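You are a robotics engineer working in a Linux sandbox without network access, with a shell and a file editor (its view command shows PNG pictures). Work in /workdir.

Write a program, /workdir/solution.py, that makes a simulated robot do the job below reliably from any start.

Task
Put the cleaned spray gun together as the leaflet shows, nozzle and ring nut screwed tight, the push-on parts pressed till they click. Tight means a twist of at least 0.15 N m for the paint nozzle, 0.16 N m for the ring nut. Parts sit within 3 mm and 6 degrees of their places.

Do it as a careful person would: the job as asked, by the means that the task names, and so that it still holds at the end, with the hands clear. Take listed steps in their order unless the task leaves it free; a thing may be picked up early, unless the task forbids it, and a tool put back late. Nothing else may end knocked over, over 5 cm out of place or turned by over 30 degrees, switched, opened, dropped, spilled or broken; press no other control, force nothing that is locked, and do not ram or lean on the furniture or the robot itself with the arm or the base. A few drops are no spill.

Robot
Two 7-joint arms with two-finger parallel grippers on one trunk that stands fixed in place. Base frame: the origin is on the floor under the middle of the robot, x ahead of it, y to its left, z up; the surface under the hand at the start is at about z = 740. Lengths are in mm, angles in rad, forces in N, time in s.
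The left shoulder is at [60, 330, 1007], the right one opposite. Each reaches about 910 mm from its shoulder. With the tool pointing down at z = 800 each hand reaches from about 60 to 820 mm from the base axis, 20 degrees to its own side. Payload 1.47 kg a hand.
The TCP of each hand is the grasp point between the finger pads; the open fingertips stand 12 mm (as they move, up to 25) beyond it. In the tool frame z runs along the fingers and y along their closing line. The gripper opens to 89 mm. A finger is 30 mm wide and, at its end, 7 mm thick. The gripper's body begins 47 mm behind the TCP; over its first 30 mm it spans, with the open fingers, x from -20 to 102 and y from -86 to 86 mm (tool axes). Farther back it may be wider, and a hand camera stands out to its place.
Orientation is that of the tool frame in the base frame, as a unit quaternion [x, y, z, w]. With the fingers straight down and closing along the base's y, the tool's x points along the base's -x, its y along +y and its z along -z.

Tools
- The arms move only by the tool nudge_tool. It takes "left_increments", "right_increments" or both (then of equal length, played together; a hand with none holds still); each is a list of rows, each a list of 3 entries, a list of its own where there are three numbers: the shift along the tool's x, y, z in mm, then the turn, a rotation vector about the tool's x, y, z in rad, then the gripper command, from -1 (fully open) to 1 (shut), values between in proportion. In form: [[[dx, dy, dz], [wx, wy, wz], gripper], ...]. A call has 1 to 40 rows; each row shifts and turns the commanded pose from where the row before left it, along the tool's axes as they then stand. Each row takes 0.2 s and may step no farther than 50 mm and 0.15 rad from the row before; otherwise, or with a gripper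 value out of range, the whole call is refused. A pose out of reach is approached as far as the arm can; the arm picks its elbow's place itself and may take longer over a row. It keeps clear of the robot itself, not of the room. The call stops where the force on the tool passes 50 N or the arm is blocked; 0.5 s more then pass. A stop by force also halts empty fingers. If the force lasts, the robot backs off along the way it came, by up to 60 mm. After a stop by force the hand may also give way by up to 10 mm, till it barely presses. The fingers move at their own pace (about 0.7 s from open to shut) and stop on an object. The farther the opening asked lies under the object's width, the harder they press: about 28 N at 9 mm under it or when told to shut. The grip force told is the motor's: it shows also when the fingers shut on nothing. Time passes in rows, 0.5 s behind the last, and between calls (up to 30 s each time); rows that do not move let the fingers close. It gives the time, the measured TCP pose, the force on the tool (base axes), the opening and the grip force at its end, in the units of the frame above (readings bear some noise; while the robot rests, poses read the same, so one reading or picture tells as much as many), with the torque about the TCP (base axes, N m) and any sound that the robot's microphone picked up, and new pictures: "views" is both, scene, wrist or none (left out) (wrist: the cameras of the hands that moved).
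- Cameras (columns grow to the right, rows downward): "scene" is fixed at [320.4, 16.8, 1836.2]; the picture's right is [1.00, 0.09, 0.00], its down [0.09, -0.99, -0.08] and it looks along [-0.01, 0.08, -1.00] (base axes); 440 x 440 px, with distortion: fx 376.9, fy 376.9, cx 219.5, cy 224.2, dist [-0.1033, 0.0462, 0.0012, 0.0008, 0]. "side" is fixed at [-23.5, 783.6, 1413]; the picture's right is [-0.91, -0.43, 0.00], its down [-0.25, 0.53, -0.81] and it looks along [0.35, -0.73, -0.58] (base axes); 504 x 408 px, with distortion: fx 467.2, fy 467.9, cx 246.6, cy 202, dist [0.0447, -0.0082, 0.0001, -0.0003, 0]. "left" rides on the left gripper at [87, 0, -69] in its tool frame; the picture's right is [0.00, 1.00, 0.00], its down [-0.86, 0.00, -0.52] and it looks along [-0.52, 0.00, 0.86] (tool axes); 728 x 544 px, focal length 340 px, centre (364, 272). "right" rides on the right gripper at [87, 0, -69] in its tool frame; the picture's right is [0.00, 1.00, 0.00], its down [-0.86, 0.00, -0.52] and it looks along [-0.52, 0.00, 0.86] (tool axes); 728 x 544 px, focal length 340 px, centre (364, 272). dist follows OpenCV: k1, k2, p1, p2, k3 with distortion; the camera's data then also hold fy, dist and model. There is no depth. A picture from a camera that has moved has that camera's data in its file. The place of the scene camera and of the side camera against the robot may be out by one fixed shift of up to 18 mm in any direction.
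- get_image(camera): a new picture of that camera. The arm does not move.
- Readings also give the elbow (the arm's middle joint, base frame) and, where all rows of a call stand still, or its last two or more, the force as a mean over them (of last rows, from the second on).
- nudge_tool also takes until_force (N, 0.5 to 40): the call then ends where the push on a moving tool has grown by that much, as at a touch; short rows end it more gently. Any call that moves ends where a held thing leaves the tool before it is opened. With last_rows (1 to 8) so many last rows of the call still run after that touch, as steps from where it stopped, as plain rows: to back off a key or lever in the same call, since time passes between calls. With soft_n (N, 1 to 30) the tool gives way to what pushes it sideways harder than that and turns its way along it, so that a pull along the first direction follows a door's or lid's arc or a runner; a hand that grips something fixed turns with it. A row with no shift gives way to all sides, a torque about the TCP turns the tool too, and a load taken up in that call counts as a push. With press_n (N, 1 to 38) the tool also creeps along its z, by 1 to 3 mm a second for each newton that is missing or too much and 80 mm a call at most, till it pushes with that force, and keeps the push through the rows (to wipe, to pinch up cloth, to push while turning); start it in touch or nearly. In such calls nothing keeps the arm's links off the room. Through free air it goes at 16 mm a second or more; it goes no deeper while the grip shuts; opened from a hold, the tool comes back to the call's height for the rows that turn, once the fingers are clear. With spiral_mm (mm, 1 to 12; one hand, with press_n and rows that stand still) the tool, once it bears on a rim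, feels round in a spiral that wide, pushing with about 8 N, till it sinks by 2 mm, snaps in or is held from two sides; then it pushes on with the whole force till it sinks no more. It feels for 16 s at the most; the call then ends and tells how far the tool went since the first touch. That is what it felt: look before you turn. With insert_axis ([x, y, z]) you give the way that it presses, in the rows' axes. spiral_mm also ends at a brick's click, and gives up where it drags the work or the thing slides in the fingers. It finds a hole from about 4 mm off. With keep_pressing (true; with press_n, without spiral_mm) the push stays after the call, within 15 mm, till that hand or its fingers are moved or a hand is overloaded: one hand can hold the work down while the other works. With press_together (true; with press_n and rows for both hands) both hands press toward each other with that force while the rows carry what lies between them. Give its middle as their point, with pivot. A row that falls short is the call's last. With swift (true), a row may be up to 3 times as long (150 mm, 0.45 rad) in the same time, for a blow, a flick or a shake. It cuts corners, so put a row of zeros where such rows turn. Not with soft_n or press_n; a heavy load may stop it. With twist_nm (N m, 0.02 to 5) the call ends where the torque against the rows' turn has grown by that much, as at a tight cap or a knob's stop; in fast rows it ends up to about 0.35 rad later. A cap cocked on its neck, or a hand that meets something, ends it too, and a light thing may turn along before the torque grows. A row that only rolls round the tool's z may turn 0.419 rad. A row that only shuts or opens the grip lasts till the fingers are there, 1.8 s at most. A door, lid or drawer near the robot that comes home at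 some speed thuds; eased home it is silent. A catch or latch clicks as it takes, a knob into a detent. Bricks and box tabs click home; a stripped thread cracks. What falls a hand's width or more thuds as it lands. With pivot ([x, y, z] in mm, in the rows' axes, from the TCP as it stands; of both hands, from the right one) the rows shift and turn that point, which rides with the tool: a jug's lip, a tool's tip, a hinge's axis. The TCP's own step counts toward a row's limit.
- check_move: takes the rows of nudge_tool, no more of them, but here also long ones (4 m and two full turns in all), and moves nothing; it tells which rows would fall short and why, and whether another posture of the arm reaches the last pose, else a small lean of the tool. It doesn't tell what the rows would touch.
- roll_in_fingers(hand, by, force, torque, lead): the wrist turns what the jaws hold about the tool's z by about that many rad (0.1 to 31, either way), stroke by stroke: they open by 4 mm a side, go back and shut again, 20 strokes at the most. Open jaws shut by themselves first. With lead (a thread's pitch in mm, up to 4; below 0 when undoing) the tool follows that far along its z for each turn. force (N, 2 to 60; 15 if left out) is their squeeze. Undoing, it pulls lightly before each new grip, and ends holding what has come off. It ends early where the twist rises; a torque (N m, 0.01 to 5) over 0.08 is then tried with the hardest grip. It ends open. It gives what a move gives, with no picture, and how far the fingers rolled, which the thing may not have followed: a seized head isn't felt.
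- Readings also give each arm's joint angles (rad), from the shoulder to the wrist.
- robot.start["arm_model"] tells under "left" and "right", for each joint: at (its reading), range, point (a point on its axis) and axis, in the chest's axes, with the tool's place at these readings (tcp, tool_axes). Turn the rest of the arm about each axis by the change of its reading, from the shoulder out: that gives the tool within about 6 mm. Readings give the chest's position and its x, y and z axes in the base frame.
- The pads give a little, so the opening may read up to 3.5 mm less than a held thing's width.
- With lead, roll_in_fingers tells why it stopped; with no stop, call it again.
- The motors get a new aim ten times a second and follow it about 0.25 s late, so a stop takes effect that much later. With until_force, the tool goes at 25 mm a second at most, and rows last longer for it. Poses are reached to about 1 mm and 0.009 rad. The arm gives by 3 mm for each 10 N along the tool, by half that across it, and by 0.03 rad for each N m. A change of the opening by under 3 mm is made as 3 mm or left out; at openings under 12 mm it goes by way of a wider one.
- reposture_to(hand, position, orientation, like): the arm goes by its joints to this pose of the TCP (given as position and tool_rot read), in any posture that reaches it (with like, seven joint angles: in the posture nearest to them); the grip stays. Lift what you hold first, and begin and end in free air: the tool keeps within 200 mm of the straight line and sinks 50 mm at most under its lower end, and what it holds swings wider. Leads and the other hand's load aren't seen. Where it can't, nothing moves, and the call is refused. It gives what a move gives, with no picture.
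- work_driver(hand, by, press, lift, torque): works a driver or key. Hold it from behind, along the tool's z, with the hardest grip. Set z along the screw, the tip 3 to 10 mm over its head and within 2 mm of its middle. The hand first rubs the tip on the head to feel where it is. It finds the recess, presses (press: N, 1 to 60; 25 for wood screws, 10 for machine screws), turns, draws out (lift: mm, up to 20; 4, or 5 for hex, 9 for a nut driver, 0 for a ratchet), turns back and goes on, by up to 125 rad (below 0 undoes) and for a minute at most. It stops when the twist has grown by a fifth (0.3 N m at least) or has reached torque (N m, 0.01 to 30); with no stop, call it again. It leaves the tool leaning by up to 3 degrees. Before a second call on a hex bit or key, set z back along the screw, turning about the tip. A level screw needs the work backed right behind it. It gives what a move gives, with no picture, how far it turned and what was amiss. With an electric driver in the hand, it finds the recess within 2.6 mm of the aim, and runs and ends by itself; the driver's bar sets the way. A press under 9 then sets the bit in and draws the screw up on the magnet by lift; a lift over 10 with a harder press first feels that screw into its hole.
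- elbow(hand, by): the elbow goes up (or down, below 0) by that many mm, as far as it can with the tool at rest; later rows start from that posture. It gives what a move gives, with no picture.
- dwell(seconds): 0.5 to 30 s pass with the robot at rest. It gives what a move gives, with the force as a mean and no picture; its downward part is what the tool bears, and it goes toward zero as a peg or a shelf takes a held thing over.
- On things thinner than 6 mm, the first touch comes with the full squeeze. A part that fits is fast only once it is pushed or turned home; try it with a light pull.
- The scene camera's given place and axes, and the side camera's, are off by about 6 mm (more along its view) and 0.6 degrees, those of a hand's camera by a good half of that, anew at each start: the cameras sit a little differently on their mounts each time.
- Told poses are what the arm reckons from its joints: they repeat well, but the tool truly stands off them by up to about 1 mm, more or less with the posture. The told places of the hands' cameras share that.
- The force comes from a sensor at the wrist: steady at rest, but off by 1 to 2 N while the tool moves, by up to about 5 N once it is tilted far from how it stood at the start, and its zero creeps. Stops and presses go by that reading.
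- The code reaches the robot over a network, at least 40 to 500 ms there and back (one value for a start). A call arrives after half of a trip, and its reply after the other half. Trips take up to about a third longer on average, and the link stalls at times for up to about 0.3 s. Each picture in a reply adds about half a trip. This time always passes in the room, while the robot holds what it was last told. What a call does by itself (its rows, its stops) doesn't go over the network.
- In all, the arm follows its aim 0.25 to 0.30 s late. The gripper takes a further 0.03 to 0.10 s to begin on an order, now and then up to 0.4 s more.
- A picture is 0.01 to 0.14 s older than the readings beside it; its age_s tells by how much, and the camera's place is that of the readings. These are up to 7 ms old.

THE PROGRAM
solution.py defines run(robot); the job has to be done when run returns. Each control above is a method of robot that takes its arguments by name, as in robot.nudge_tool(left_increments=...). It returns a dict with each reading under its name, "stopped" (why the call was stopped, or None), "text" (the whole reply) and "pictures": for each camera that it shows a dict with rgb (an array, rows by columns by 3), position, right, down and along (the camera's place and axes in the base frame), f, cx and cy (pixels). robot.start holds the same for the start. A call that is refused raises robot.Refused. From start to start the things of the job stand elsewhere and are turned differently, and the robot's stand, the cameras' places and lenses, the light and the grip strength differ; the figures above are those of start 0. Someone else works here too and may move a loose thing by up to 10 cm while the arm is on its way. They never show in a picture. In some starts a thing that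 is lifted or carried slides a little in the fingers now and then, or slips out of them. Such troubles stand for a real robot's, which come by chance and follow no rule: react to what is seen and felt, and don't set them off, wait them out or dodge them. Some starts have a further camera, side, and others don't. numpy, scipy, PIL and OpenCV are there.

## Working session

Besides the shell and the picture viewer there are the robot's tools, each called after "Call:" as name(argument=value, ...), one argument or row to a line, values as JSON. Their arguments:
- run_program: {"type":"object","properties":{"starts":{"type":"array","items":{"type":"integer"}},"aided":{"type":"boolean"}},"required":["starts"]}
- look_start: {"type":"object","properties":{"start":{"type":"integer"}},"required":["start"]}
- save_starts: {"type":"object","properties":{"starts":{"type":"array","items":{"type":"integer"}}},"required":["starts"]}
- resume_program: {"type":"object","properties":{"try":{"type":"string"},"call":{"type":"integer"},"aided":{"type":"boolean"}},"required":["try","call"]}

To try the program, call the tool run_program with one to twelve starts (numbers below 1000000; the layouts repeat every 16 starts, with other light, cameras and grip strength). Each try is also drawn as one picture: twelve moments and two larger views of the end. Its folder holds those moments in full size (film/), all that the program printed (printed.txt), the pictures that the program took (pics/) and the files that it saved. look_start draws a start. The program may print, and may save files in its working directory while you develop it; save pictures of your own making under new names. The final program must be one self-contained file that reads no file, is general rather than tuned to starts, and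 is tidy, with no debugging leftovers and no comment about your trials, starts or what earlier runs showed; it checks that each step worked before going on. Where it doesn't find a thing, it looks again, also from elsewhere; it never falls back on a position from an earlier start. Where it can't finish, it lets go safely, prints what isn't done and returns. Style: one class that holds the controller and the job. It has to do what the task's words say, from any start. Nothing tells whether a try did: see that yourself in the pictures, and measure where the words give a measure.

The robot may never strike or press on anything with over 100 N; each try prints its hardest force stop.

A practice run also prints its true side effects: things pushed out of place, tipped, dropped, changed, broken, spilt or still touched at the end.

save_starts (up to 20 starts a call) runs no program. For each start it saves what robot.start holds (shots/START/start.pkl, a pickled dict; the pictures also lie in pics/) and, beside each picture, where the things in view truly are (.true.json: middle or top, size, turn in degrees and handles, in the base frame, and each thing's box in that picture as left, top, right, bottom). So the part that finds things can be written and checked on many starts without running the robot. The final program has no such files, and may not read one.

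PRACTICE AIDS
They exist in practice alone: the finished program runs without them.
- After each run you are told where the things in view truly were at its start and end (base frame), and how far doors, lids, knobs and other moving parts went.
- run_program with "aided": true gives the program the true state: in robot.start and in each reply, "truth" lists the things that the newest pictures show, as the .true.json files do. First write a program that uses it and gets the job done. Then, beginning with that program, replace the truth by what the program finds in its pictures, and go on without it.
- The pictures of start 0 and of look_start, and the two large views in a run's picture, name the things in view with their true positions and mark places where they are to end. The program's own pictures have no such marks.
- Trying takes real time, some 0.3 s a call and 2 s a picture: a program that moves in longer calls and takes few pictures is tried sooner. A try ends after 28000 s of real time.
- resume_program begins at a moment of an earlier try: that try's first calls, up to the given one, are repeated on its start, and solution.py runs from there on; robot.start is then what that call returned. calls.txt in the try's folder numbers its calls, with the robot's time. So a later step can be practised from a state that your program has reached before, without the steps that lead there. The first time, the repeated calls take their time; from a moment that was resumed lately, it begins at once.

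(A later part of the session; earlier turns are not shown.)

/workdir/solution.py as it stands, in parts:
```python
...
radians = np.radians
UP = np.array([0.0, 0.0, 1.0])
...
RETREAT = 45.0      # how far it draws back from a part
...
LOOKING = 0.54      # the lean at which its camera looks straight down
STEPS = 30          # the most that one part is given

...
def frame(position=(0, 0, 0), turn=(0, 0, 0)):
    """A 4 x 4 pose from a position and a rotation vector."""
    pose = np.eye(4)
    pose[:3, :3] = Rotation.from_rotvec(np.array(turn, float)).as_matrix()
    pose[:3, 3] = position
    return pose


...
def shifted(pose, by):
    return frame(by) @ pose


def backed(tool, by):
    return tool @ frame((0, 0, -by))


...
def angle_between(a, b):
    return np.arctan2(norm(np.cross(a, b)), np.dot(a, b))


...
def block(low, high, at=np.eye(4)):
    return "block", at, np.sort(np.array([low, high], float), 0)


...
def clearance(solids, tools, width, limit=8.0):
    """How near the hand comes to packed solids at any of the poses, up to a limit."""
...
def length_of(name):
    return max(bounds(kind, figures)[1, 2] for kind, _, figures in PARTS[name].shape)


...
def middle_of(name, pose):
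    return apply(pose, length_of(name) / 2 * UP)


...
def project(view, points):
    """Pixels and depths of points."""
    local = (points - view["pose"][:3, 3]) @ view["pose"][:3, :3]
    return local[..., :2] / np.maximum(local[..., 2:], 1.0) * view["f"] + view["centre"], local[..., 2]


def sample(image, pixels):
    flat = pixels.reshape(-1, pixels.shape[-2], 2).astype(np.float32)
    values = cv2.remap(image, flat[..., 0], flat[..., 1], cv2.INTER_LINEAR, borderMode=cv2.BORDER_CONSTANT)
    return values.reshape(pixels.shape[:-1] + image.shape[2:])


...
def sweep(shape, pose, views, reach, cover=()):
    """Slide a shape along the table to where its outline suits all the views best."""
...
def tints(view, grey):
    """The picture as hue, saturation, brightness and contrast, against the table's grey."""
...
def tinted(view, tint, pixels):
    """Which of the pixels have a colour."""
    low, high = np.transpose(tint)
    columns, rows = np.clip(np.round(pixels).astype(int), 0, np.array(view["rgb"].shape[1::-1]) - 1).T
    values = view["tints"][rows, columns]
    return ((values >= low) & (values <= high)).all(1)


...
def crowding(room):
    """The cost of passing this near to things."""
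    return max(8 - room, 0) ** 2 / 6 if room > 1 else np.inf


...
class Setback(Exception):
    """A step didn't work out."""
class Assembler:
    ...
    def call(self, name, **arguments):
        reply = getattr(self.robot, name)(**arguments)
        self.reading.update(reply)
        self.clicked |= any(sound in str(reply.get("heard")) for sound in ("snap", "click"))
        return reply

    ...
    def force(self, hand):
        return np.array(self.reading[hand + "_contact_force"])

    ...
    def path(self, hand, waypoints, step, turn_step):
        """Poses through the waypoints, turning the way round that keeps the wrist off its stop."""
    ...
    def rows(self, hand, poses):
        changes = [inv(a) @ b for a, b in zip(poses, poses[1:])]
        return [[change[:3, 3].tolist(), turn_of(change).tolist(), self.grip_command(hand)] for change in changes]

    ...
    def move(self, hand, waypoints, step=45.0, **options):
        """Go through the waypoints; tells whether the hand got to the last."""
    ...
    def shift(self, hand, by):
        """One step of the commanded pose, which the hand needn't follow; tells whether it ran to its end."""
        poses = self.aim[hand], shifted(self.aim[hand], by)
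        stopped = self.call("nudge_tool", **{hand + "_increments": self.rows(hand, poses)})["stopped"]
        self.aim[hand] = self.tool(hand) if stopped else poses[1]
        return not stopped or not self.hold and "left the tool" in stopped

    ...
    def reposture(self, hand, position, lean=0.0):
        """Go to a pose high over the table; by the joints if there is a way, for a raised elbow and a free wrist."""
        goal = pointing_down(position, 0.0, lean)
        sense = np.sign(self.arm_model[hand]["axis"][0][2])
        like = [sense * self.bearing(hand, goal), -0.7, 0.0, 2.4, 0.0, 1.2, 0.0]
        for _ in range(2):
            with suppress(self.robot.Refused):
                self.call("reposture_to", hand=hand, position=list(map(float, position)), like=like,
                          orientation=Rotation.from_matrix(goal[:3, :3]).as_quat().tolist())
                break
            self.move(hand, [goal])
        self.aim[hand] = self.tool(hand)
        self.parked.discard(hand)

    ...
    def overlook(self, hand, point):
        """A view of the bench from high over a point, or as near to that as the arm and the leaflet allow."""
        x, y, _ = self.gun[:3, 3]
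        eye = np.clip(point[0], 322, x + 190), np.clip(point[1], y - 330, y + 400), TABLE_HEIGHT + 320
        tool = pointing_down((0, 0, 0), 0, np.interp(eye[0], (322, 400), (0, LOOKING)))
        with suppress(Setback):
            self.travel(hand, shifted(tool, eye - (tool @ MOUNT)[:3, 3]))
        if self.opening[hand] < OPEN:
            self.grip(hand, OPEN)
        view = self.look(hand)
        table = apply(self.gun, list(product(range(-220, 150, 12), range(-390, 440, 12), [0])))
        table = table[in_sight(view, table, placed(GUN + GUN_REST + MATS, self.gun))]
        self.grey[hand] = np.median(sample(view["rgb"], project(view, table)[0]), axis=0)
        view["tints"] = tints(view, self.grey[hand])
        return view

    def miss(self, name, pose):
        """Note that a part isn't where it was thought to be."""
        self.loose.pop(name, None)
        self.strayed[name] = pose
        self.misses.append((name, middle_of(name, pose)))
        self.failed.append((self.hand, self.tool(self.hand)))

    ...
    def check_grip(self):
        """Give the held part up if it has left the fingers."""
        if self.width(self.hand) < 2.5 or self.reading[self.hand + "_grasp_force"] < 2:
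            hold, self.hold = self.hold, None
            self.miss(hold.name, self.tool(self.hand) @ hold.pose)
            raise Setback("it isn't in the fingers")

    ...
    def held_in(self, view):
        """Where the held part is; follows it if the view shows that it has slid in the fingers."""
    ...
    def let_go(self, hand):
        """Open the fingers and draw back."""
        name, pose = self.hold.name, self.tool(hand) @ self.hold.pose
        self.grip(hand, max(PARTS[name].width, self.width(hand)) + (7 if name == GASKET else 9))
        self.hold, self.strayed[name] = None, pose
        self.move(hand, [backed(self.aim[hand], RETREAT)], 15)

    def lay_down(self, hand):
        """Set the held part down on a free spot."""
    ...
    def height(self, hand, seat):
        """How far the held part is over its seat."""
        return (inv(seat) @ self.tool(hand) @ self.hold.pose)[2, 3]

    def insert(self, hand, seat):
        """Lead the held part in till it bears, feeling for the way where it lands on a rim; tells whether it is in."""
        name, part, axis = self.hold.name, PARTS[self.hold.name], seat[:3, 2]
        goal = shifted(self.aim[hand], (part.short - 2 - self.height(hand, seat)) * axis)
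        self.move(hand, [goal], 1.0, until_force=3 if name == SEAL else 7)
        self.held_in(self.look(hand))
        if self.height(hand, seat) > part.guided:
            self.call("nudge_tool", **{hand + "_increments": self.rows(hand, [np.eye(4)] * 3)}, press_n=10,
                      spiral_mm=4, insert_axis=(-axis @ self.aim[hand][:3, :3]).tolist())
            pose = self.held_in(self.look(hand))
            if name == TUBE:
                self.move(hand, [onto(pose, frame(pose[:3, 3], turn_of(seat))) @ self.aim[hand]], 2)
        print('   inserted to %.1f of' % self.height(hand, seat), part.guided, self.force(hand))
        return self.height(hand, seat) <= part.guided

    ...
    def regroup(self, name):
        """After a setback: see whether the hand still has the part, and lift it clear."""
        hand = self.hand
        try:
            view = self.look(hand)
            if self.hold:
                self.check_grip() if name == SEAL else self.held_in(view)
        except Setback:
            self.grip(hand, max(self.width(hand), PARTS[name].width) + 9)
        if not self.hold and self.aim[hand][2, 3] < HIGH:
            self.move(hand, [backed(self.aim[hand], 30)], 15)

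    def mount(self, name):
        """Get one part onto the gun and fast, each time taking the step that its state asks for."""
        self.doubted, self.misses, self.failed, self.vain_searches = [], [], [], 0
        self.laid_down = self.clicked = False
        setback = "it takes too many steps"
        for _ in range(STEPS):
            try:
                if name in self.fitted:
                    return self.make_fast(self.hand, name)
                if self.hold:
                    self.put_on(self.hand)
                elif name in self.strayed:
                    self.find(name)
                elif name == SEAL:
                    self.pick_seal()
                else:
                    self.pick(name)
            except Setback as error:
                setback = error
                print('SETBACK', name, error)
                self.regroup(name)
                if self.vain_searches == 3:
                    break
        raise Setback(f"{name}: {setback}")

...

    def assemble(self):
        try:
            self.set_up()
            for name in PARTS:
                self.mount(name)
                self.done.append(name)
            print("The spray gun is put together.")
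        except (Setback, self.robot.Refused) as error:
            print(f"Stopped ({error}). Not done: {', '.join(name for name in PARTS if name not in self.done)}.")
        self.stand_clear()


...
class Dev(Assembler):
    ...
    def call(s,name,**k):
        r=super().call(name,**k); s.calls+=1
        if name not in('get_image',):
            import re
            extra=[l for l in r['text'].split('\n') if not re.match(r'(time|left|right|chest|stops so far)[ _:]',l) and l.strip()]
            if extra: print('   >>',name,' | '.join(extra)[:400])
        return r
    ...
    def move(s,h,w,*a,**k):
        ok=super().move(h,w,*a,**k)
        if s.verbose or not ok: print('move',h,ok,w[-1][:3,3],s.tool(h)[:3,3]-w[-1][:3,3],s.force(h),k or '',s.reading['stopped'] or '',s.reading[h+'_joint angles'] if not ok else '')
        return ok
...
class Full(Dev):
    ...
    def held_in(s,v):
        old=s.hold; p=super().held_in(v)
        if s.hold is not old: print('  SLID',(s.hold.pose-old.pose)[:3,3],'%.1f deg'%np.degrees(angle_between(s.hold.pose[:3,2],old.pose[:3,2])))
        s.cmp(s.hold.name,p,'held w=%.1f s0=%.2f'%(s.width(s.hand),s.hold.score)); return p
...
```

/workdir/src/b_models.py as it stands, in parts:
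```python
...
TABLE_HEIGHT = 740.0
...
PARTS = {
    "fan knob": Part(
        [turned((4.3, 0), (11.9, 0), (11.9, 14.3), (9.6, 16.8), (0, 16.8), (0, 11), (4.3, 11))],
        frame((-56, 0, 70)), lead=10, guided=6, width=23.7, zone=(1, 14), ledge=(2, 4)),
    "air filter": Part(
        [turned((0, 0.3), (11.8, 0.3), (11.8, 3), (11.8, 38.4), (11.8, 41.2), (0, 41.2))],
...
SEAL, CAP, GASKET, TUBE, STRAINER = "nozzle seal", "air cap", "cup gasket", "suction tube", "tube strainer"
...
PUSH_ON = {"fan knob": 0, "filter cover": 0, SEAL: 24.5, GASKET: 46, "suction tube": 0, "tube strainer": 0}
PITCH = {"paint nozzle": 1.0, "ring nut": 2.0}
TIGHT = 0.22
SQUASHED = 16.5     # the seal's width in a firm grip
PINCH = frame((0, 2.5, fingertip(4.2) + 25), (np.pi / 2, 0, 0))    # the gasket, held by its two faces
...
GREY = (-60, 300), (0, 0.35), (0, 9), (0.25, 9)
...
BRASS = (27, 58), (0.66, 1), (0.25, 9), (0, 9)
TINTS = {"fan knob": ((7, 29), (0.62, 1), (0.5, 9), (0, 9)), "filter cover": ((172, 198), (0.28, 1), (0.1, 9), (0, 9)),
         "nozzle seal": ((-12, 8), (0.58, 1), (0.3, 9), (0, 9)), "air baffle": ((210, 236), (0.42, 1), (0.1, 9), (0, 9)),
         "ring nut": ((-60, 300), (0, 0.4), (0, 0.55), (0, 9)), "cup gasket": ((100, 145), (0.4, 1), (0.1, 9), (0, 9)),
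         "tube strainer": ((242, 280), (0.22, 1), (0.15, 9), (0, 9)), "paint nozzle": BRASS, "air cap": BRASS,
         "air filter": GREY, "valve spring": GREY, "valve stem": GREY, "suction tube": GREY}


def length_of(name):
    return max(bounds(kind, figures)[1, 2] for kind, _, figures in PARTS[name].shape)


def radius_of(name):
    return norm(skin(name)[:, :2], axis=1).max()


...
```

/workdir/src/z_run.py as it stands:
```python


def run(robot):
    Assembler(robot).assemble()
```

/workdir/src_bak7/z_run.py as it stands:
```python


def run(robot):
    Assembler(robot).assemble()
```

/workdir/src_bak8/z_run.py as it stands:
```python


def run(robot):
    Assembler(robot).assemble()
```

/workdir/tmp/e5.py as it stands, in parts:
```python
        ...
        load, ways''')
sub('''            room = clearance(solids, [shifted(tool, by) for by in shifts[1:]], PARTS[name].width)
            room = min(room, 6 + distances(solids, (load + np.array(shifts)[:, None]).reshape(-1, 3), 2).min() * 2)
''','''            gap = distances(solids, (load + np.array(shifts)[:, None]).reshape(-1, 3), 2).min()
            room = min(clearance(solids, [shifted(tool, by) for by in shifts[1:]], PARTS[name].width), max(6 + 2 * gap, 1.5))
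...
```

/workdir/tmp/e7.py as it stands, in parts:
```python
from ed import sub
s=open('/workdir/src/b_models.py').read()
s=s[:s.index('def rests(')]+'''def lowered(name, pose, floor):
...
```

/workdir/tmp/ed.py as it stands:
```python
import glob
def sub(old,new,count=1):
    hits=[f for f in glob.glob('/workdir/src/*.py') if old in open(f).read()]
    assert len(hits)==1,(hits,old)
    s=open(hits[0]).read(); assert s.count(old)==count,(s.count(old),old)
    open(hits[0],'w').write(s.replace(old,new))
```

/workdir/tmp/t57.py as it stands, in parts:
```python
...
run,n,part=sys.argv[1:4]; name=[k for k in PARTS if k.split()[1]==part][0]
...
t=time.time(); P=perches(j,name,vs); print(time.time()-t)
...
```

Call:
run_program(
  starts=[86,87,88,89,90,91,92,93],
  aided=true,
)

```text
start 86: the program ran to its end; ended at 1389 s after 862 calls; force stops 0; side effects: none; picture: runs/074_start86/film.png
truly, at the start (base frame, mm): valve spring middle [300.0, -90.0, 758.0], turned -157.0 degrees; valve stem middle [401.0, -61.0, 766.0], turned -92.0 degrees; nozzle seal middle [325.0, 240.0, 757.0], turned -90.0 degrees; air baffle middle [318.0, -187.0, 746.0], turned 49.0 degrees; air cap middle [441.0, 367.0, 761.0], turned -64.0 degrees; air filter middle [502.0, 360.0, 761.0], turned 32.0 degrees; paint nozzle middle [406.0, -147.0, 754.0], turned -1.0 degrees; ring nut middle [452.0, 179.0, 760.0], turned -75.0 degrees; filter cover middle [544.0, 219.0, 756.0], turned -144.0 degrees; fan knob middle [577.0, -111.0, 748.0], turned 148.0 degrees; cup gasket middle [523.0, -317.0, 775.0], turned 180.0 degrees; suction tube middle [414.0, -310.0, 763.0], turned 0.0 degrees; tube strainer middle [331.0, -314.0, 764.0], turned 180.0 degrees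; leaflet middle [768.0, -66.0, 873.0], turned -102.0 degrees
truly, at the end (base frame, mm): valve spring middle [476.0, -40.0, 863.0], turned 177.0 degrees; valve stem middle [475.0, -40.0, 882.0], turned -19.0 degrees; nozzle seal middle [475.0, -40.0, 867.0], turned 100.0 degrees; air baffle middle [475.0, -40.0, 871.0], turned 47.0 degrees; air cap middle [476.0, -40.0, 898.0], turned -92.0 degrees; air filter middle [476.0, 20.0, 811.0], turned -11.0 degrees; paint nozzle middle [475.0, -40.0, 890.0], turned -98.0 degrees; ring nut middle [475.0, -40.0, 872.0], turned -101.0 degrees; filter cover middle [475.0, 20.0, 827.0], turned 172.0 degrees; fan knob middle [419.0, -40.0, 819.0], turned 146.0 degrees; cup gasket middle [475.0, -115.0, 840.0], turned 180.0 degrees; suction tube middle [475.0, -162.0, 840.0], turned 0.0 degrees; tube strainer middle [475.0, -214.0, 840.0], turned 178.0 degrees; bubble level middle [330.0, 460.0, 759.0], turned -90.0 degrees; paint sieve middle [410.0, 460.0, 762.0], turned -90.0 degrees; flow cup middle [510.0, 460.0, 781.0], turned -90.0 degrees
nozzle seal the hand was stopped on its way | air cap the hand was stopped on its way | The spray gun is put together. | END t=1389 real=1005

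start 87: the program ran to its end; ended at 1345 s after 646 calls; force stops 0; side effects: none; picture: runs/074_start87/film.png
truly, at the start (base frame, mm): valve spring middle [313.0, -39.0, 758.0], turned 94.0 degrees; valve stem middle [353.0, 117.0, 766.0], turned 123.0 degrees; nozzle seal middle [325.0, 390.0, 757.0], turned -90.0 degrees; air baffle middle [561.0, 419.0, 752.0], turned 58.0 degrees; air cap middle [530.0, 344.0, 767.0], turned -26.0 degrees; air filter middle [633.0, 424.0, 761.0], turned 70.0 degrees; paint nozzle middle [383.0, 179.0, 754.0], turned 69.0 degrees; ring nut middle [550.0, 219.0, 760.0], turned 51.0 degrees; filter cover middle [381.0, 284.0, 756.0], turned -179.0 degrees; fan knob middle [405.0, 34.0, 748.0], turned 120.0 degrees; cup gasket middle [523.0, -167.0, 775.0], turned 180.0 degrees; suction tube middle [414.0, -160.0, 763.0], turned 0.0 degrees; tube strainer middle [331.0, -164.0, 764.0], turned 180.0 degrees
truly, at the end (base frame, mm): valve spring middle [475.0, 110.0, 863.0], turned 134.0 degrees; valve stem middle [476.0, 110.0, 882.0], turned 122.0 degrees; nozzle seal middle [475.0, 111.0, 867.0], turned -135.0 degrees; air baffle middle [474.0, 110.0, 871.0], turned 15.0 degrees; air cap middle [475.0, 110.0, 898.0], turned -90.0 degrees; air filter middle [475.0, 170.0, 811.0], turned 10.0 degrees; paint nozzle middle [475.0, 110.0, 890.0], turned -155.0 degrees; ring nut middle [475.0, 110.0, 872.0], turned 45.0 degrees; filter cover middle [475.0, 170.0, 827.0], turned 137.0 degrees; fan knob middle [419.0, 110.0, 819.0], turned 135.0 degrees; cup gasket middle [475.0, 35.0, 840.0], turned 180.0 degrees; suction tube middle [475.0, -12.0, 840.0], turned 0.0 degrees; tube strainer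 middle [475.0, -64.0, 840.0], turned 178.0 degrees; bubble level middle [330.0, 610.0, 759.0], turned -90.0 degrees; paint sieve middle [410.0, 610.0, 762.0], turned -90.0 degrees; flow cup middle [510.0, 610.0, 781.0], turned -90.0 degrees
valve spring it can't be lifted | The spray gun is put together. | END t=1345 real=914

start 88: the program ran to its end; ended at 1142 s after 651 calls; force stops 0; side effects: none; picture: runs/074_start88/film.png
truly, at the start (base frame, mm): valve spring middle [419.0, -8.0, 758.0], turned 63.0 degrees; valve stem middle [355.0, -138.0, 766.0], turned 42.0 degrees; nozzle seal middle [325.0, 240.0, 757.0], turned -90.0 degrees; air baffle middle [587.0, -147.0, 746.0], turned -77.0 degrees; air cap middle [545.0, 59.0, 764.0], turned -161.0 degrees; air filter middle [484.0, 138.0, 767.0], turned 109.0 degrees; paint nozzle middle [412.0, -196.0, 751.0], turned -7.0 degrees; ring nut middle [343.0, 300.0, 758.0], turned -93.0 degrees; filter cover middle [302.0, -52.0, 750.0], turned 131.0 degrees; fan knob middle [442.0, 83.0, 754.0], turned -131.0 degrees; cup gasket middle [523.0, -317.0, 775.0], turned 180.0 degrees; suction tube middle [414.0, -310.0, 763.0], turned 0.0 degrees; tube strainer middle [331.0, -314.0, 764.0], turned 180.0 degrees; leaflet middle [756.0, -63.0, 873.0], turned -99.0 degrees
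truly, at the end (base frame, mm): valve spring middle [475.0, -40.0, 863.0], turned 5.0 degrees; valve stem middle [475.0, -39.0, 882.0], turned 35.0 degrees; nozzle seal middle [474.0, -40.0, 867.0], turned -117.0 degrees; air baffle middle [475.0, -40.0, 871.0], turned -76.0 degrees; air cap middle [475.0, -40.0, 898.0], turned 90.0 degrees; air filter middle [475.0, 20.0, 811.0], turned 95.0 degrees; paint nozzle middle [475.0, -40.0, 890.0], turned 54.0 degrees; ring nut middle [475.0, -40.0, 872.0], turned -147.0 degrees; filter cover middle [475.0, 20.0, 827.0], turned 146.0 degrees; fan knob middle [419.0, -40.0, 819.0], turned -131.0 degrees; cup gasket middle [475.0, -115.0, 840.0], turned 180.0 degrees; suction tube middle [475.0, -162.0, 840.0], turned 0.0 degrees; tube strainer middle [475.0, -214.0, 840.0], turned 178.0 degrees; bubble level middle [330.0, 460.0, 759.0], turned -90.0 degrees; paint sieve middle [410.0, 460.0, 762.0], turned -90.0 degrees; flow cup middle [510.0, 460.0, 781.0], turned -90.0 degrees
valve spring the hand was stopped on its way | The spray gun is put together. | END t=1142 real=880

start 89: the program ran to its end; ended at 1673 s after 935 calls; force stops 0; side effects: none; picture: runs/074_start89/film.png
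truly, at the start (base frame, mm): valve spring middle [417.0, 201.0, 764.0], turned -35.0 degrees; valve stem middle [346.0, 454.0, 766.0], turned -158.0 degrees; nozzle seal middle [325.0, 340.0, 757.0], turned -90.0 degrees; air baffle middle [542.0, 62.0, 746.0], turned 50.0 degrees; air cap middle [637.0, 383.0, 761.0], turned 12.0 degrees; air filter middle [520.0, 240.0, 767.0], turned -146.0 degrees; paint nozzle middle [376.0, 11.0, 754.0], turned 36.0 degrees; ring nut middle [300.0, 154.0, 758.0], turned 66.0 degrees; filter cover middle [541.0, 372.0, 756.0], turned 30.0 degrees; fan knob middle [396.0, 111.0, 748.0], turned 83.0 degrees; cup gasket middle [523.0, -217.0, 775.0], turned -180.0 degrees; suction tube middle [414.0, -210.0, 763.0], turned 0.0 degrees; tube strainer middle [331.0, -214.0, 764.0], turned 180.0 degrees; flow cup middle [510.0, 560.0, 781.0], turned -90.0 degrees; paint sieve middle [410.0, 560.0, 762.0], turned -90.0 degrees; bubble level middle [330.0, 560.0, 759.0], turned -90.0 degrees
truly, at the end (base frame, mm): valve spring middle [475.0, 60.0, 863.0], turned -53.0 degrees; valve stem middle [476.0, 60.0, 882.0], turned -31.0 degrees; nozzle seal middle [474.0, 60.0, 867.0], turned -168.0 degrees; air baffle middle [475.0, 60.0, 871.0], turned 17.0 degrees; air cap middle [475.0, 60.0, 898.0], turned -90.0 degrees; air filter middle [474.0, 120.0, 811.0], turned -169.0 degrees; paint nozzle middle [475.0, 60.0, 890.0], turned 165.0 degrees; ring nut middle [475.0, 60.0, 872.0], turned 107.0 degrees; filter cover middle [475.0, 120.0, 827.0], turned -30.0 degrees; fan knob middle [419.0, 60.0, 819.0], turned -22.0 degrees; cup gasket middle [475.0, -14.0, 840.0], turned 0.0 degrees; suction tube middle [475.0, -62.0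, 840.0], turned 0.0 degrees; tube strainer middle [475.0, -114.0, 840.0], turned 178.0 degrees; bubble level middle [330.0, 560.0, 759.0], turned -90.0 degrees; paint sieve middle [410.0, 560.0, 762.0], turned -90.0 degrees; flow cup middle [510.0, 560.0, 781.0], turned -90.0 degrees
valve stem the hand was stopped on its way | nozzle seal the hand was stopped on its way | nozzle seal it doesn't sit in its place | paint nozzle something has been moved | cup gasket it can't be lifted | The spray gun is put together. | END t=1672 real=1234

start 90: the program ran to its end; ended at 1124 s after 672 calls; force stops 0; side effects: none; picture: runs/074_start90/film.png
truly, at the start (base frame, mm): valve spring middle [298.0, -62.0, 758.0], turned 77.0 degrees; valve stem middle [426.0, 537.0, 766.0], turned 46.0 degrees; nozzle seal middle [275.0, 390.0, 757.0], turned -90.0 degrees; air baffle middle [222.0, 110.0, 746.0], turned -76.0 degrees; air cap middle [317.0, 494.0, 761.0], turned -125.0 degrees; air filter middle [307.0, 342.0, 767.0], turned 2.0 degrees; paint nozzle middle [350.0, 292.0, 760.0], turned 103.0 degrees; ring nut middle [292.0, 31.0, 754.0], turned 86.0 degrees; filter cover middle [475.0, 288.0, 756.0], turned 96.0 degrees; fan knob middle [492.0, 435.0, 753.0], turned 99.0 degrees; cup gasket middle [473.0, -167.0, 775.0], turned -180.0 degrees; suction tube middle [364.0, -160.0, 763.0], turned 0.0 degrees; tube strainer middle [281.0, -164.0, 764.0], turned 180.0 degrees; leaflet middle [671.0, 86.0, 873.0], turned -90.0 degrees
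truly, at the end (base frame, mm): valve spring middle [425.0, 110.0, 863.0], turned 111.0 degrees; valve stem middle [425.0, 110.0, 882.0], turned -44.0 degrees; nozzle seal middle [425.0, 110.0, 867.0], turned -150.0 degrees; air baffle middle [425.0, 110.0, 871.0], turned -46.0 degrees; air cap middle [425.0, 110.0, 898.0], turned 90.0 degrees; air filter middle [425.0, 170.0, 811.0], turned -56.0 degrees; paint nozzle middle [425.0, 110.0, 890.0], turned 85.0 degrees; ring nut middle [425.0, 110.0, 872.0], turned 115.0 degrees; filter cover middle [425.0, 170.0, 827.0], turned 36.0 degrees; fan knob middle [369.0, 110.0, 819.0], turned 39.0 degrees; cup gasket middle [425.0, 36.0, 840.0], turned -180.0 degrees; suction tube middle [425.0, -12.0, 840.0], turned 1.0 degrees; tube strainer middle [425.0, -64.0, 840.0], turned 178.0 degrees; flow cup middle [460.0, 610.0, 781.0], turned -90.0 degrees; paint sieve middle [360.0, 610.0, 762.0], turned -90.0 degrees; bubble level middle [280.0, 610.0, 759.0], turned -90.0 degrees
fan knob something has been moved | nozzle seal it doesn't sit in its place | The spray gun is put together. | END t=1124 real=877

start 91: the program ran to its end; ended at 1167 s after 602 calls; force stops 0; side effects: none; picture: runs/074_start91/film.png
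truly, at the start (base frame, mm): valve spring middle [358.0, -42.0, 758.0], turned -110.0 degrees; valve stem middle [319.0, 127.0, 766.0], turned 50.0 degrees; nozzle seal middle [325.0, 390.0, 757.0], turned -90.0 degrees; air baffle middle [314.0, 490.0, 746.0], turned -53.0 degrees; air cap middle [391.0, 68.0, 761.0], turned 166.0 degrees; air filter middle [281.0, 148.0, 761.0], turned -4.0 degrees; paint nozzle middle [289.0, -16.0, 754.0], turned 30.0 degrees; ring nut middle [590.0, 93.0, 754.0], turned -82.0 degrees; filter cover middle [322.0, 76.0, 750.0], turned -165.0 degrees; fan knob middle [690.0, 357.0, 748.0], turned 43.0 degrees; cup gasket middle [523.0, -167.0, 775.0], turned -180.0 degrees; suction tube middle [414.0, -160.0, 763.0], turned 0.0 degrees; tube strainer middle [331.0, -164.0, 764.0], turned 180.0 degrees; flow cup middle [510.0, 610.0, 781.0], turned -90.0 degrees; paint sieve middle [410.0, 610.0, 762.0], turned -90.0 degrees; bubble level middle [330.0, 610.0, 759.0], turned -90.0 degrees
truly, at the end (base frame, mm): valve spring middle [475.0, 110.0, 863.0], turned -98.0 degrees; valve stem middle [474.0, 111.0, 882.0], turned 49.0 degrees; nozzle seal middle [475.0, 110.0, 867.0], turned -65.0 degrees; air baffle middle [475.0, 110.0, 871.0], turned -107.0 degrees; air cap middle [476.0, 110.0, 898.0], turned -89.0 degrees; air filter middle [475.0, 170.0, 811.0], turned -6.0 degrees; paint nozzle middle [475.0, 110.0, 890.0], turned 25.0 degrees; ring nut middle [475.0, 110.0, 872.0], turned -71.0 degrees; filter cover middle [475.0, 170.0, 827.0], turned 179.0 degrees; fan knob middle [419.0, 110.0, 819.0], turned 43.0 degrees; cup gasket middle [475.0, 36.0, 840.0], turned 0.0 degrees; suction tube middle [475.0, -12.0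, 840.0], turned 0.0 degrees; tube strainer middle [475.0, -64.0, 840.0], turned 178.0 degrees; paint sieve middle [410.0, 610.0, 762.0], turned -90.0 degrees; bubble level middle [330.0, 610.0, 759.0], turned -90.0 degrees; flow cup middle [510.0, 610.0, 781.0], turned -90.0 degrees
The spray gun is put together. | END t=1167 real=857

start 92: the program ran to its end; ended at 1008 s after 581 calls; force stops 0; side effects: none; picture: runs/074_start92/film.png
truly, at the start (base frame, mm): valve spring middle [412.0, -32.0, 758.0], turned 69.0 degrees; valve stem middle [435.0, 62.0, 766.0], turned -165.0 degrees; nozzle seal middle [375.0, 290.0, 757.0], turned -90.0 degrees; air baffle middle [361.0, 43.0, 746.0], turned -71.0 degrees; air cap middle [325.0, 202.0, 764.0], turned -145.0 degrees; air filter middle [598.0, 267.0, 767.0], turned 152.0 degrees; paint nozzle middle [504.0, 226.0, 760.0], turned 10.0 degrees; ring nut middle [439.0, 391.0, 754.0], turned -2.0 degrees; filter cover middle [593.0, 51.0, 750.0], turned -95.0 degrees; fan knob middle [540.0, 335.0, 753.0], turned 152.0 degrees; cup gasket middle [573.0, -267.0, 775.0], turned -180.0 degrees; suction tube middle [464.0, -260.0, 763.0], turned 0.0 degrees; tube strainer middle [381.0, -264.0, 764.0], turned 180.0 degrees; bubble level middle [380.0, 510.0, 759.0], turned -90.0 degrees; paint sieve middle [460.0, 510.0, 762.0], turned -90.0 degrees; flow cup middle [560.0, 510.0, 781.0], turned -90.0 degrees
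truly, at the end (base frame, mm): valve spring middle [525.0, 10.0, 863.0], turned 51.0 degrees; valve stem middle [526.0, 10.0, 882.0], turned -150.0 degrees; nozzle seal middle [525.0, 10.0, 867.0], turned -121.0 degrees; air baffle middle [525.0, 10.0, 871.0], turned -55.0 degrees; air cap middle [525.0, 10.0, 898.0], turned -90.0 degrees; air filter middle [524.0, 70.0, 811.0], turned 103.0 degrees; paint nozzle middle [525.0, 10.0, 890.0], turned 41.0 degrees; ring nut middle [525.0, 10.0, 872.0], turned -37.0 degrees; filter cover middle [525.0, 70.0, 827.0], turned 160.0 degrees; fan knob middle [469.0, 10.0, 819.0], turned -16.0 degrees; cup gasket middle [525.0, -64.0, 840.0], turned 0.0 degrees; suction tube middle [525.0, -112.0, 840.0], turned 0.0 degrees; tube strainer middle [525.0, -164.0, 840.0], turned 178.0 degrees; bubble level middle [380.0, 510.0, 759.0], turned -90.0 degrees; paint sieve middle [460.0, 510.0, 762.0], turned -90.0 degrees; flow cup middle [560.0, 510.0, 781.0], turned -90.0 degrees
The spray gun is put together. | END t=1008 real=810

start 93: the program ran to its end; ended at 1135 s after 652 calls; force stops 0; side effects: none; picture: runs/074_start93/film.png
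truly, at the start (base frame, mm): valve spring middle [394.0, 66.0, 758.0], turned -105.0 degrees; valve stem middle [462.0, 69.0, 766.0], turned 151.0 degrees; nozzle seal middle [375.0, 290.0, 757.0], turned -90.0 degrees; air baffle middle [573.0, 206.0, 752.0], turned -97.0 degrees; air cap middle [590.0, 320.0, 767.0], turned 75.0 degrees; air filter middle [356.0, 62.0, 761.0], turned 177.0 degrees; paint nozzle middle [602.0, 29.0, 754.0], turned 14.0 degrees; ring nut middle [364.0, 409.0, 754.0], turned -154.0 degrees; filter cover middle [549.0, 407.0, 750.0], turned 77.0 degrees; fan knob middle [772.0, 231.0, 748.0], turned -132.0 degrees; cup gasket middle [573.0, -267.0, 775.0], turned -180.0 degrees; suction tube middle [464.0, -260.0, 763.0], turned 0.0 degrees; tube strainer middle [381.0, -264.0, 764.0], turned 180.0 degrees; bubble level middle [380.0, 510.0, 759.0], turned -90.0 degrees; paint sieve middle [460.0, 510.0, 762.0], turned -90.0 degrees; flow cup middle [560.0, 510.0, 781.0], turned -90.0 degrees
truly, at the end (base frame, mm): valve spring middle [525.0, 10.0, 863.0], turned -83.0 degrees; valve stem middle [525.0, 10.0, 882.0], turned 165.0 degrees; nozzle seal middle [526.0, 11.0, 867.0], turned -127.0 degrees; air baffle middle [526.0, 10.0, 871.0], turned -112.0 degrees; air cap middle [526.0, 10.0, 898.0], turned 91.0 degrees; air filter middle [525.0, 71.0, 811.0], turned 169.0 degrees; paint nozzle middle [525.0, 10.0, 890.0], turned 115.0 degrees; ring nut middle [525.0, 10.0, 872.0], turned 157.0 degrees; filter cover middle [525.0, 70.0, 827.0], turned -59.0 degrees; fan knob middle [469.0, 10.0, 819.0], turned -147.0 degrees; cup gasket middle [525.0, -64.0, 840.0], turned -180.0 degrees; suction tube middle [525.0, -112.0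, 840.0], turned 1.0 degrees; tube strainer middle [525.0, -164.0, 840.0], turned 179.0 degrees; bubble level middle [380.0, 510.0, 759.0], turned -90.0 degrees; paint sieve middle [460.0, 510.0, 762.0], turned -90.0 degrees; flow cup middle [560.0, 510.0, 781.0], turned -90.0 degrees
fan knob something has been moved | suction tube something has been moved | The spray gun is put together. | END t=1135 real=878
```

```bash
cd /workdir; ./chk 074; for n in 86 87 88 89; do echo == $n; grep -B2 -e "SETBACK.*stopped on" -e "SETBACK.*lifted" runs/074_start$n/log.txt | grep -e '>>' -e SETB | cut -c1-170; done; ./s 074 93 tube 12; ./s 074 89 'paint nozzle' 12
```

```text
074_start86 snaps 5 tight 2 thuds 1 setbacks 2 slid 7 ['END t=1389 real=1005']
074_start87 snaps 5 tight 2 thuds 0 setbacks 1 slid 5 ['END t=1345 real=914']
074_start88 snaps 5 tight 2 thuds 0 setbacks 1 slid 5 ['END t=1142 real=880']
074_start89 snaps 5 tight 2 thuds 2 setbacks 10 slid 10 ['END t=1672 real=1234']
074_start90 snaps 5 tight 2 thuds 0 setbacks 3 slid 7 ['END t=1124 real=877']
074_start91 snaps 5 tight 2 thuds 0 setbacks 0 slid 5 ['END t=1167 real=857']
074_start92 snaps 5 tight 2 thuds 0 setbacks 0 slid 7 ['END t=1008 real=810']
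074_start93 snaps 5 tight 2 thuds 0 setbacks 3 slid 9 ['END t=1135 real=878']
== 86
   >> nudge_tool stopped in row 5 (left hand): the held thing left the tool; the commanded pose is now the measured one
SETBACK nozzle seal the hand was stopped on its way
   >> nudge_tool heard: thud | stopped in row 7 (left hand): the held thing left the tool; the commanded pose is now the measured one
SETBACK air cap the hand was stopped on its way
== 87
   >> nudge_tool stopped in row 6 (left hand): the held thing left the tool; the commanded pose is now the measured one
SETBACK valve spring it can't be lifted
== 88
   >> nudge_tool stopped in row 13 (right hand): the held thing left the tool; the commanded pose is now the measured one
SETBACK valve spring the hand was stopped on its way
== 89
   >> nudge_tool heard: thud | stopped in row 11 (left hand): the held thing left the tool; the commanded pose is now the measured one
SETBACK valve stem the hand was stopped on its way
   >> nudge_tool stopped in row 1 (right hand): the held thing left the tool; the commanded pose is now the measured one
SETBACK valve stem the hand was stopped on its way
   >> nudge_tool stopped in row 5 (left hand): the held thing left the tool; the commanded pose is now the measured one
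SETBACK nozzle seal the hand was stopped on its way
   >> nudge_tool heard: thud | stopped in row 5 (left hand): the held thing left the tool; the commanded pose is now the measured one
SETBACK nozzle seal the hand was stopped on its way
   >> nudge_tool stopped in row 7 (right hand): the held thing left the tool; the commanded pose is now the measured one
SETBACK cup gasket it can't be lifted
 plan right direct True lean 0 az -90
169 strainer 0.25
172 c 0.72 [-142.88 -273.98 24. ] [ 0.03 -1. -0. ]
172 c 0.71 [-143.86 -274.01 24.01] [ 0.03 -1. 0. ]
172 c 0.72 [-142.8 -273.98 24. ] [ 0.03 -1. -0. ]
172 SETBACK something has been moved
173 plan right direct True lean 0 az -90
175 strainer 0.23
178 c 0.72 [-144.13 -273.86 24. ] [ 0.02 -1. -0. ]
178 c 0.73 [-144.1 -273.88 24. ] [ 0.02 -1. -0. ]
178 c 0.72 [-143.7 -273.94 24.01] [ 0.05 -1. -0. ]
178 SETBACK something has been moved
 left direct False lean 46 az -60
196 0.03
199 c 0.82 [-113.67 44.1 11.57] [ 0.09 -0.94 -0.33]
199 SETBACK paint nozzle something has been moved
200 left direct False lean 4 az 96
203 CMP err [-0.8 0.31 1.7 ] tilt est 109.2 true 109.0
209 c 0.76 [-140.85 -59.52 14.99] [-0.71 0.7 0. ]
209 c 0.77 [-140.87 -59.5 14.99] [-0.71 0.7 0. ]
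209 left direct True lean 61 az -53
212 CMP err [-2.28 1.49 1.78] tilt est 91.4 true 90.0
217 inserted to 3.8 of 5.8 [-0.1 2.3 0.9]
```

```bash
cd /workdir; python3 - <<'E'
import sys; sys.path.insert(0,'tmp')
from ed import sub
sub('''            height, tilt = middle_of(name, miss)[2] - length_of(name) / 2, np.degrees(angle_between(miss[:3, 2], UP))
''','')
sub("% (score, height, tilt), miss","% (score, middle_of(name, miss)[2] - length_of(name) / 2, np.degrees(angle_between(miss[:3, 2], UP))), miss")
E
cat > build.py <<'E'
import glob,sys
src=''.join(open(f).read() for f in sorted(glob.glob('/workdir/src/[a-y]_*.py')))
if len(sys.argv)>1: src+='\n\n'+open('/workdir/devbase.py').read()+open(sys.argv[1]).read()
else: src=''.join(l for l in src.splitlines(True) if not l.strip().startswith("print('"))+open('/workdir/src/z_run.py').read()
open('/workdir/solution.py','w').write(src); compile(src,'s','exec'); print(src.count('\n'),'lines')
E
python3 build.py; grep -n 'print' solution.py; awk 'length>120{print FILENAME":"FNR": "$0}' solution.py; python3 -m pyflakes solution.py 2>&1 | head; head -5 solution.py
```

```text
2104 lines
2097:            print("The spray gun is put together.")
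2099:            print(f"Stopped ({error}). Not done: {', '.join(name for name in PARTS if name not in self.done)}.")
solution.py:307: GUN_REST = [block((-45, -150, 0), (45, 100, 15)), block((-50, -8, 50), (-19, 8, 68)), block((-10, 19, 36), (10, 46, 51)),
solution.py:325: LEAFLET_ROOM = [block((-4, -215, 0), (60, 215, 306), frame(turn=(0, radians(30), 0))), block((-5, -215, 0), (198, 215, 3))]
solution.py:406:          "nozzle seal": ((-12, 8), (0.58, 1), (0.3, 9), (0, 9)), "air baffle": ((210, 236), (0.42, 1), (0.1, 9), (0, 9)),
solution.py:711:         shares = sum(tinted(view, TINTS[name], project(view, moved)[0]).reshape(len(offsets), -1).mean(1) for view in views)
solution.py:1183:         swept = [sweep(shape[:1], guess, views, 10 + max(length_of(name), 2 * radius_of(name)) / 8, cover) for guess in guesses]
solution.py:1328:             way = [shifted(tool, back * seat[:3, 2]) for back in (16 if name == GASKET else 5, part.lead + 15)] + [backed(tool, RETREAT)]
solution.py:1376:             room = min(clearance(solids, [shifted(tool, by) for by in shifts[1:]], PARTS[name].width), max(6 + 2 * gap, 1.5))
solution.py:1772:             if self.clicked or (unloaded - self.force(hand)) @ way > force or gone > 9 or not self.shift(hand, 1.3 * way):
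solution.py:1791:             self.move(hand, [shifted(self.aim[hand], (PARTS[name].lead + 12 - self.height(hand, seat)) * seat[:3, 2])], 5)
python3.13: No module named pyflakes
import heapq
from contextlib import suppress
from functools import lru_cache
from itertools import combinations, islice, product
from typing import NamedTuple
```

```bash
cd /workdir/tmp; cat > e27.py <<'E'
from ed import sub
sub('''import heapq
''','''"""Puts the spray gun together in the order of its leaflet.

The hand cameras find the gun and the parts by fitting their outlines to the pictures. Each part is taken in a
hold from which it can be put on, is watched on its way, is led in by touch, is pressed till it clicks or screwed
till it is tight, and is then checked in its seat. A part that has been moved or has fallen is looked for anew.
Lengths are in mm; poses are 4 x 4 matrices in the base frame unless another frame is named.
"""
import heapq
''')
sub('''STEPS = 30          # the most that one part is given''','''STEPS = 30          # the most steps that one part is given''')
sub('''GUN_REST = [block((-45, -150, 0), (45, 100, 15)), block((-50, -8, 50), (-19, 8, 68)), block((-10, 19, 36), (10, 46, 51)),
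            block((-14, -135, 22), (14, -19, 62)), block((-9, -95, 62), (9, -19, 72)),
            block((-7, -154, 35), (7, -135, 49))]''','''GUN_REST = [block((-45, -150, 0), (45, 100, 15)), block((-50, -8, 50), (-19, 8, 68)),
            block((-10, 19, 36), (10, 46, 51)), block((-14, -135, 22), (14, -19, 62)),
            block((-9, -95, 62), (9, -19, 72)), block((-7, -154, 35), (7, -135, 49))]''')
sub('''frame(turn=(0, radians(30), 0))), block((-5, -215, 0), (198, 215, 3))]''','''frame(turn=(0, radians(30), 0))),
                block((-5, -215, 0), (198, 215, 3))]''')
s=open('/workdir/src/b_models.py').read()
a=s.index('TINTS = {');b=s.index('\n\n\ndef length_of')
sub(s[a:b],'''TINTS = {
    "fan knob": ((7, 29), (0.62, 1), (0.5, 9), (0, 9)),
    "filter cover": ((172, 198), (0.28, 1), (0.1, 9), (0, 9)),
    "nozzle seal": ((-12, 8), (0.58, 1), (0.3, 9), (0, 9)),
    "air baffle": ((210, 236), (0.42, 1), (0.1, 9), (0, 9)),
    "ring nut": ((-60, 300), (0, 0.4), (0, 0.55), (0, 9)),
    "cup gasket": ((100, 145), (0.4, 1), (0.1, 9), (0, 9)),
    "tube strainer": ((242, 280), (0.22, 1), (0.15, 9), (0, 9)),
    "paint nozzle": BRASS, "air cap": BRASS,
    "air filter": GREY, "valve spring": GREY, "valve stem": GREY, "suction tube": GREY,
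}''')
sub('''PITCH = {"paint nozzle": 1.0, "ring nut": 2.0}
TIGHT = 0.22
''','''PITCH = {"paint nozzle": 1.0, "ring nut": 2.0}
TIGHT = 0.22        # N m, with a margin over the 0.15 and 0.16 that are asked for
''')
sub('''        shares = sum(tinted(view, TINTS[name], project(view, moved)[0]).reshape(len(offsets), -1).mean(1) for view in views)
''','''        hits = sum(tinted(view, TINTS[name], project(view, moved)[0]) for view in views)
        shares = hits.reshape(len(offsets), -1).mean(1)
''')
sub('''        swept = [sweep(shape[:1], guess, views, 10 + max(length_of(name), 2 * radius_of(name)) / 8, cover) for guess in guesses]
''','''        reach = 10 + max(length_of(name), 2 * radius_of(name)) / 8
        swept = [sweep(shape[:1], guess, views, reach, cover) for guess in guesses]
''')
sub('''            way = [shifted(tool, back * seat[:3, 2]) for back in (16 if name == GASKET else 5, part.lead + 15)] + [backed(tool, RETREAT)]
            return crowding(clearance(solids, way, part.width + 8)), tool''','''            way = [shifted(tool, back * seat[:3, 2]) for back in (16 if name == GASKET else 5, part.lead + 15)]
            return crowding(clearance(solids, way + [backed(tool, RETREAT)], part.width + 8)), tool''')
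sub('''            room = min(clearance(solids, [shifted(tool, by) for by in shifts[1:]], PARTS[name].width), max(6 + 2 * gap, 1.5))
''','''            room = clearance(solids, [shifted(tool, by) for by in shifts[1:]], PARTS[name].width)
            room = min(room, max(6 + 2 * gap, 1.5))
''')
sub('''            if self.clicked or (unloaded - self.force(hand)) @ way > force or gone > 9 or not self.shift(hand, 1.3 * way):
''','''            pushing = (unloaded - self.force(hand)) @ way
            if self.clicked or pushing > force or gone > 9 or not self.shift(hand, 1.3 * way):
''')
sub('''            self.move(hand, [shifted(self.aim[hand], (PARTS[name].lead + 12 - self.height(hand, seat)) * seat[:3, 2])], 5)
''','''            back = PARTS[name].lead + 12 - self.height(hand, seat)
            self.move(hand, [shifted(self.aim[hand], back * seat[:3, 2])], 5)
''')
sub('''            if self.hold:
                self.check_grip() if name == SEAL else self.held_in(view)
''','''            if self.hold and name == SEAL:
                self.check_grip()
            elif self.hold:
                self.held_in(view)
''')
sub('''        if self.hold:
            try:
                self.lay_down(self.hand)
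            except Setback:
                self.regroup(self.hold.name if self.hold else next(iter(PARTS)))
        for hand''','''        if self.hold:
            name = self.hold.name
            try:
                self.lay_down(self.hand)
            except Setback:
                self.regroup(name)
        if self.hold:
            tool = self.aim[self.hand]
            self.move(self.hand, [shifted(tool, (TABLE_HEIGHT - tool[2, 3]) * UP)], 3, until_force=3)
            self.let_go(self.hand)
        for hand''')
sub('''        reply = getattr(self.robot, name)(**arguments)
''','''        """Call a control of the robot, keep its readings and listen for a click."""
        try:
            reply = getattr(self.robot, name)(**arguments)
        except self.robot.Refused as refusal:
            raise Setback(f"{name} was refused: {refusal}") from refusal
''')
sub('''with suppress(self.robot.Refused):''','''with suppress(Setback):''')
sub('''except (Setback, self.robot.Refused) as error:''','''except Setback as error:''')
sub('''        self.grey[hand] = np.median(sample(view["rgb"], project(view, table)[0]), axis=0)
        view["tints"] = tints(view, self.grey[hand])
''','''        if len(table) > 20:
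            self.grey[hand] = np.median(sample(view["rgb"], project(view, table)[0]), axis=0)
            view["tints"] = tints(view, self.grey[hand])
''')
sub('''    def assemble(self):
''','''    def assemble(self):
        """Do the whole job, or as much of it as can be done, and say how far it got."""
''')
sub('''            self.call("nudge_tool", **{hand + "_increments": self.rows(hand, [np.eye(4)] * 3)}, press_n=10,''','''            self.call("nudge_tool", **{hand + "_increments": self.rows(hand, [np.eye(4)] * 3)}, press_n=10,''')
E
python3 e27.py; cd ..; python3 build.py; awk 'length>120{print FILENAME":"FNR": "$0}' solution.py; python3 - <<'E'
import ast,builtins,re
src=open('/workdir/solution.py').read(); t=ast.parse(src)
defs=[n.name for n in ast.walk(t) if isinstance(n,(ast.FunctionDef,ast.ClassDef))]
names=[x.id for n in t.body if isinstance(n,ast.Assign) for tg in n.targets for x in ast.walk(tg) if isinstance(x,ast.Name)]
imps=[a.asname or a.name for n in t.body if isinstance(n,(ast.Import,ast.ImportFrom)) for a in n.names]
print('unused',[d for d in defs+names+imps if len(re.findall(r'\b'+d+r'\b',src))<2])
attrs=set(re.findall(r'self\.(\w+) ?(?:=|,)',src)); print('attrs once',[a for a in attrs if len(re.findall(r'self\.'+a+r'\b',src))<2])
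for f in ast.walk(t):
    if isinstance(f,ast.FunctionDef):
        st={n.id for n in ast.walk(f) if isinstance(n,ast.Name) and isinstance(n.ctx,ast.Store)}|{a.arg for a in f.args.args}
        ld={n.id for n in ast.walk(f) if isinstance(n,ast.Name) and isinstance(n.ctx,ast.Load)}
        u=st-ld-{'_','self'}
        if u: print(f.name,u)
print([f.name for f in ast.walk(t) if isinstance(f,ast.FunctionDef) and not ast.get_docstring(f)])
E
```

```text
2136 lines
unused ['__init__']
attrs once []
['apply', 'turn_of', 'shifted', 'backed', 'raised', 'wrap', 'angle_between', 'lean_and_azimuth', 'block', 'rod', 'placed', 'block_edges', 'bounds', 'length_of', 'radius_of', 'middle_of', 'reversed_pose', 'rests', 'told_pose', 'make_view', 'sample', 'in_sight', 'lean_of', 'run', 'misses', '__init__', 'tool', 'width', 'force', 'bearing', 'grip_command', 'rows', 'reachable', 'grip', 'park', 'find_gun', 'in_holder', 'over_its_seat', 'times_missed', 'floor', 'obstacles', 'set_along', 'candidate', 'merit', 'accept', 'cost', 'cost', 'onward', 'cost', 'room']
```

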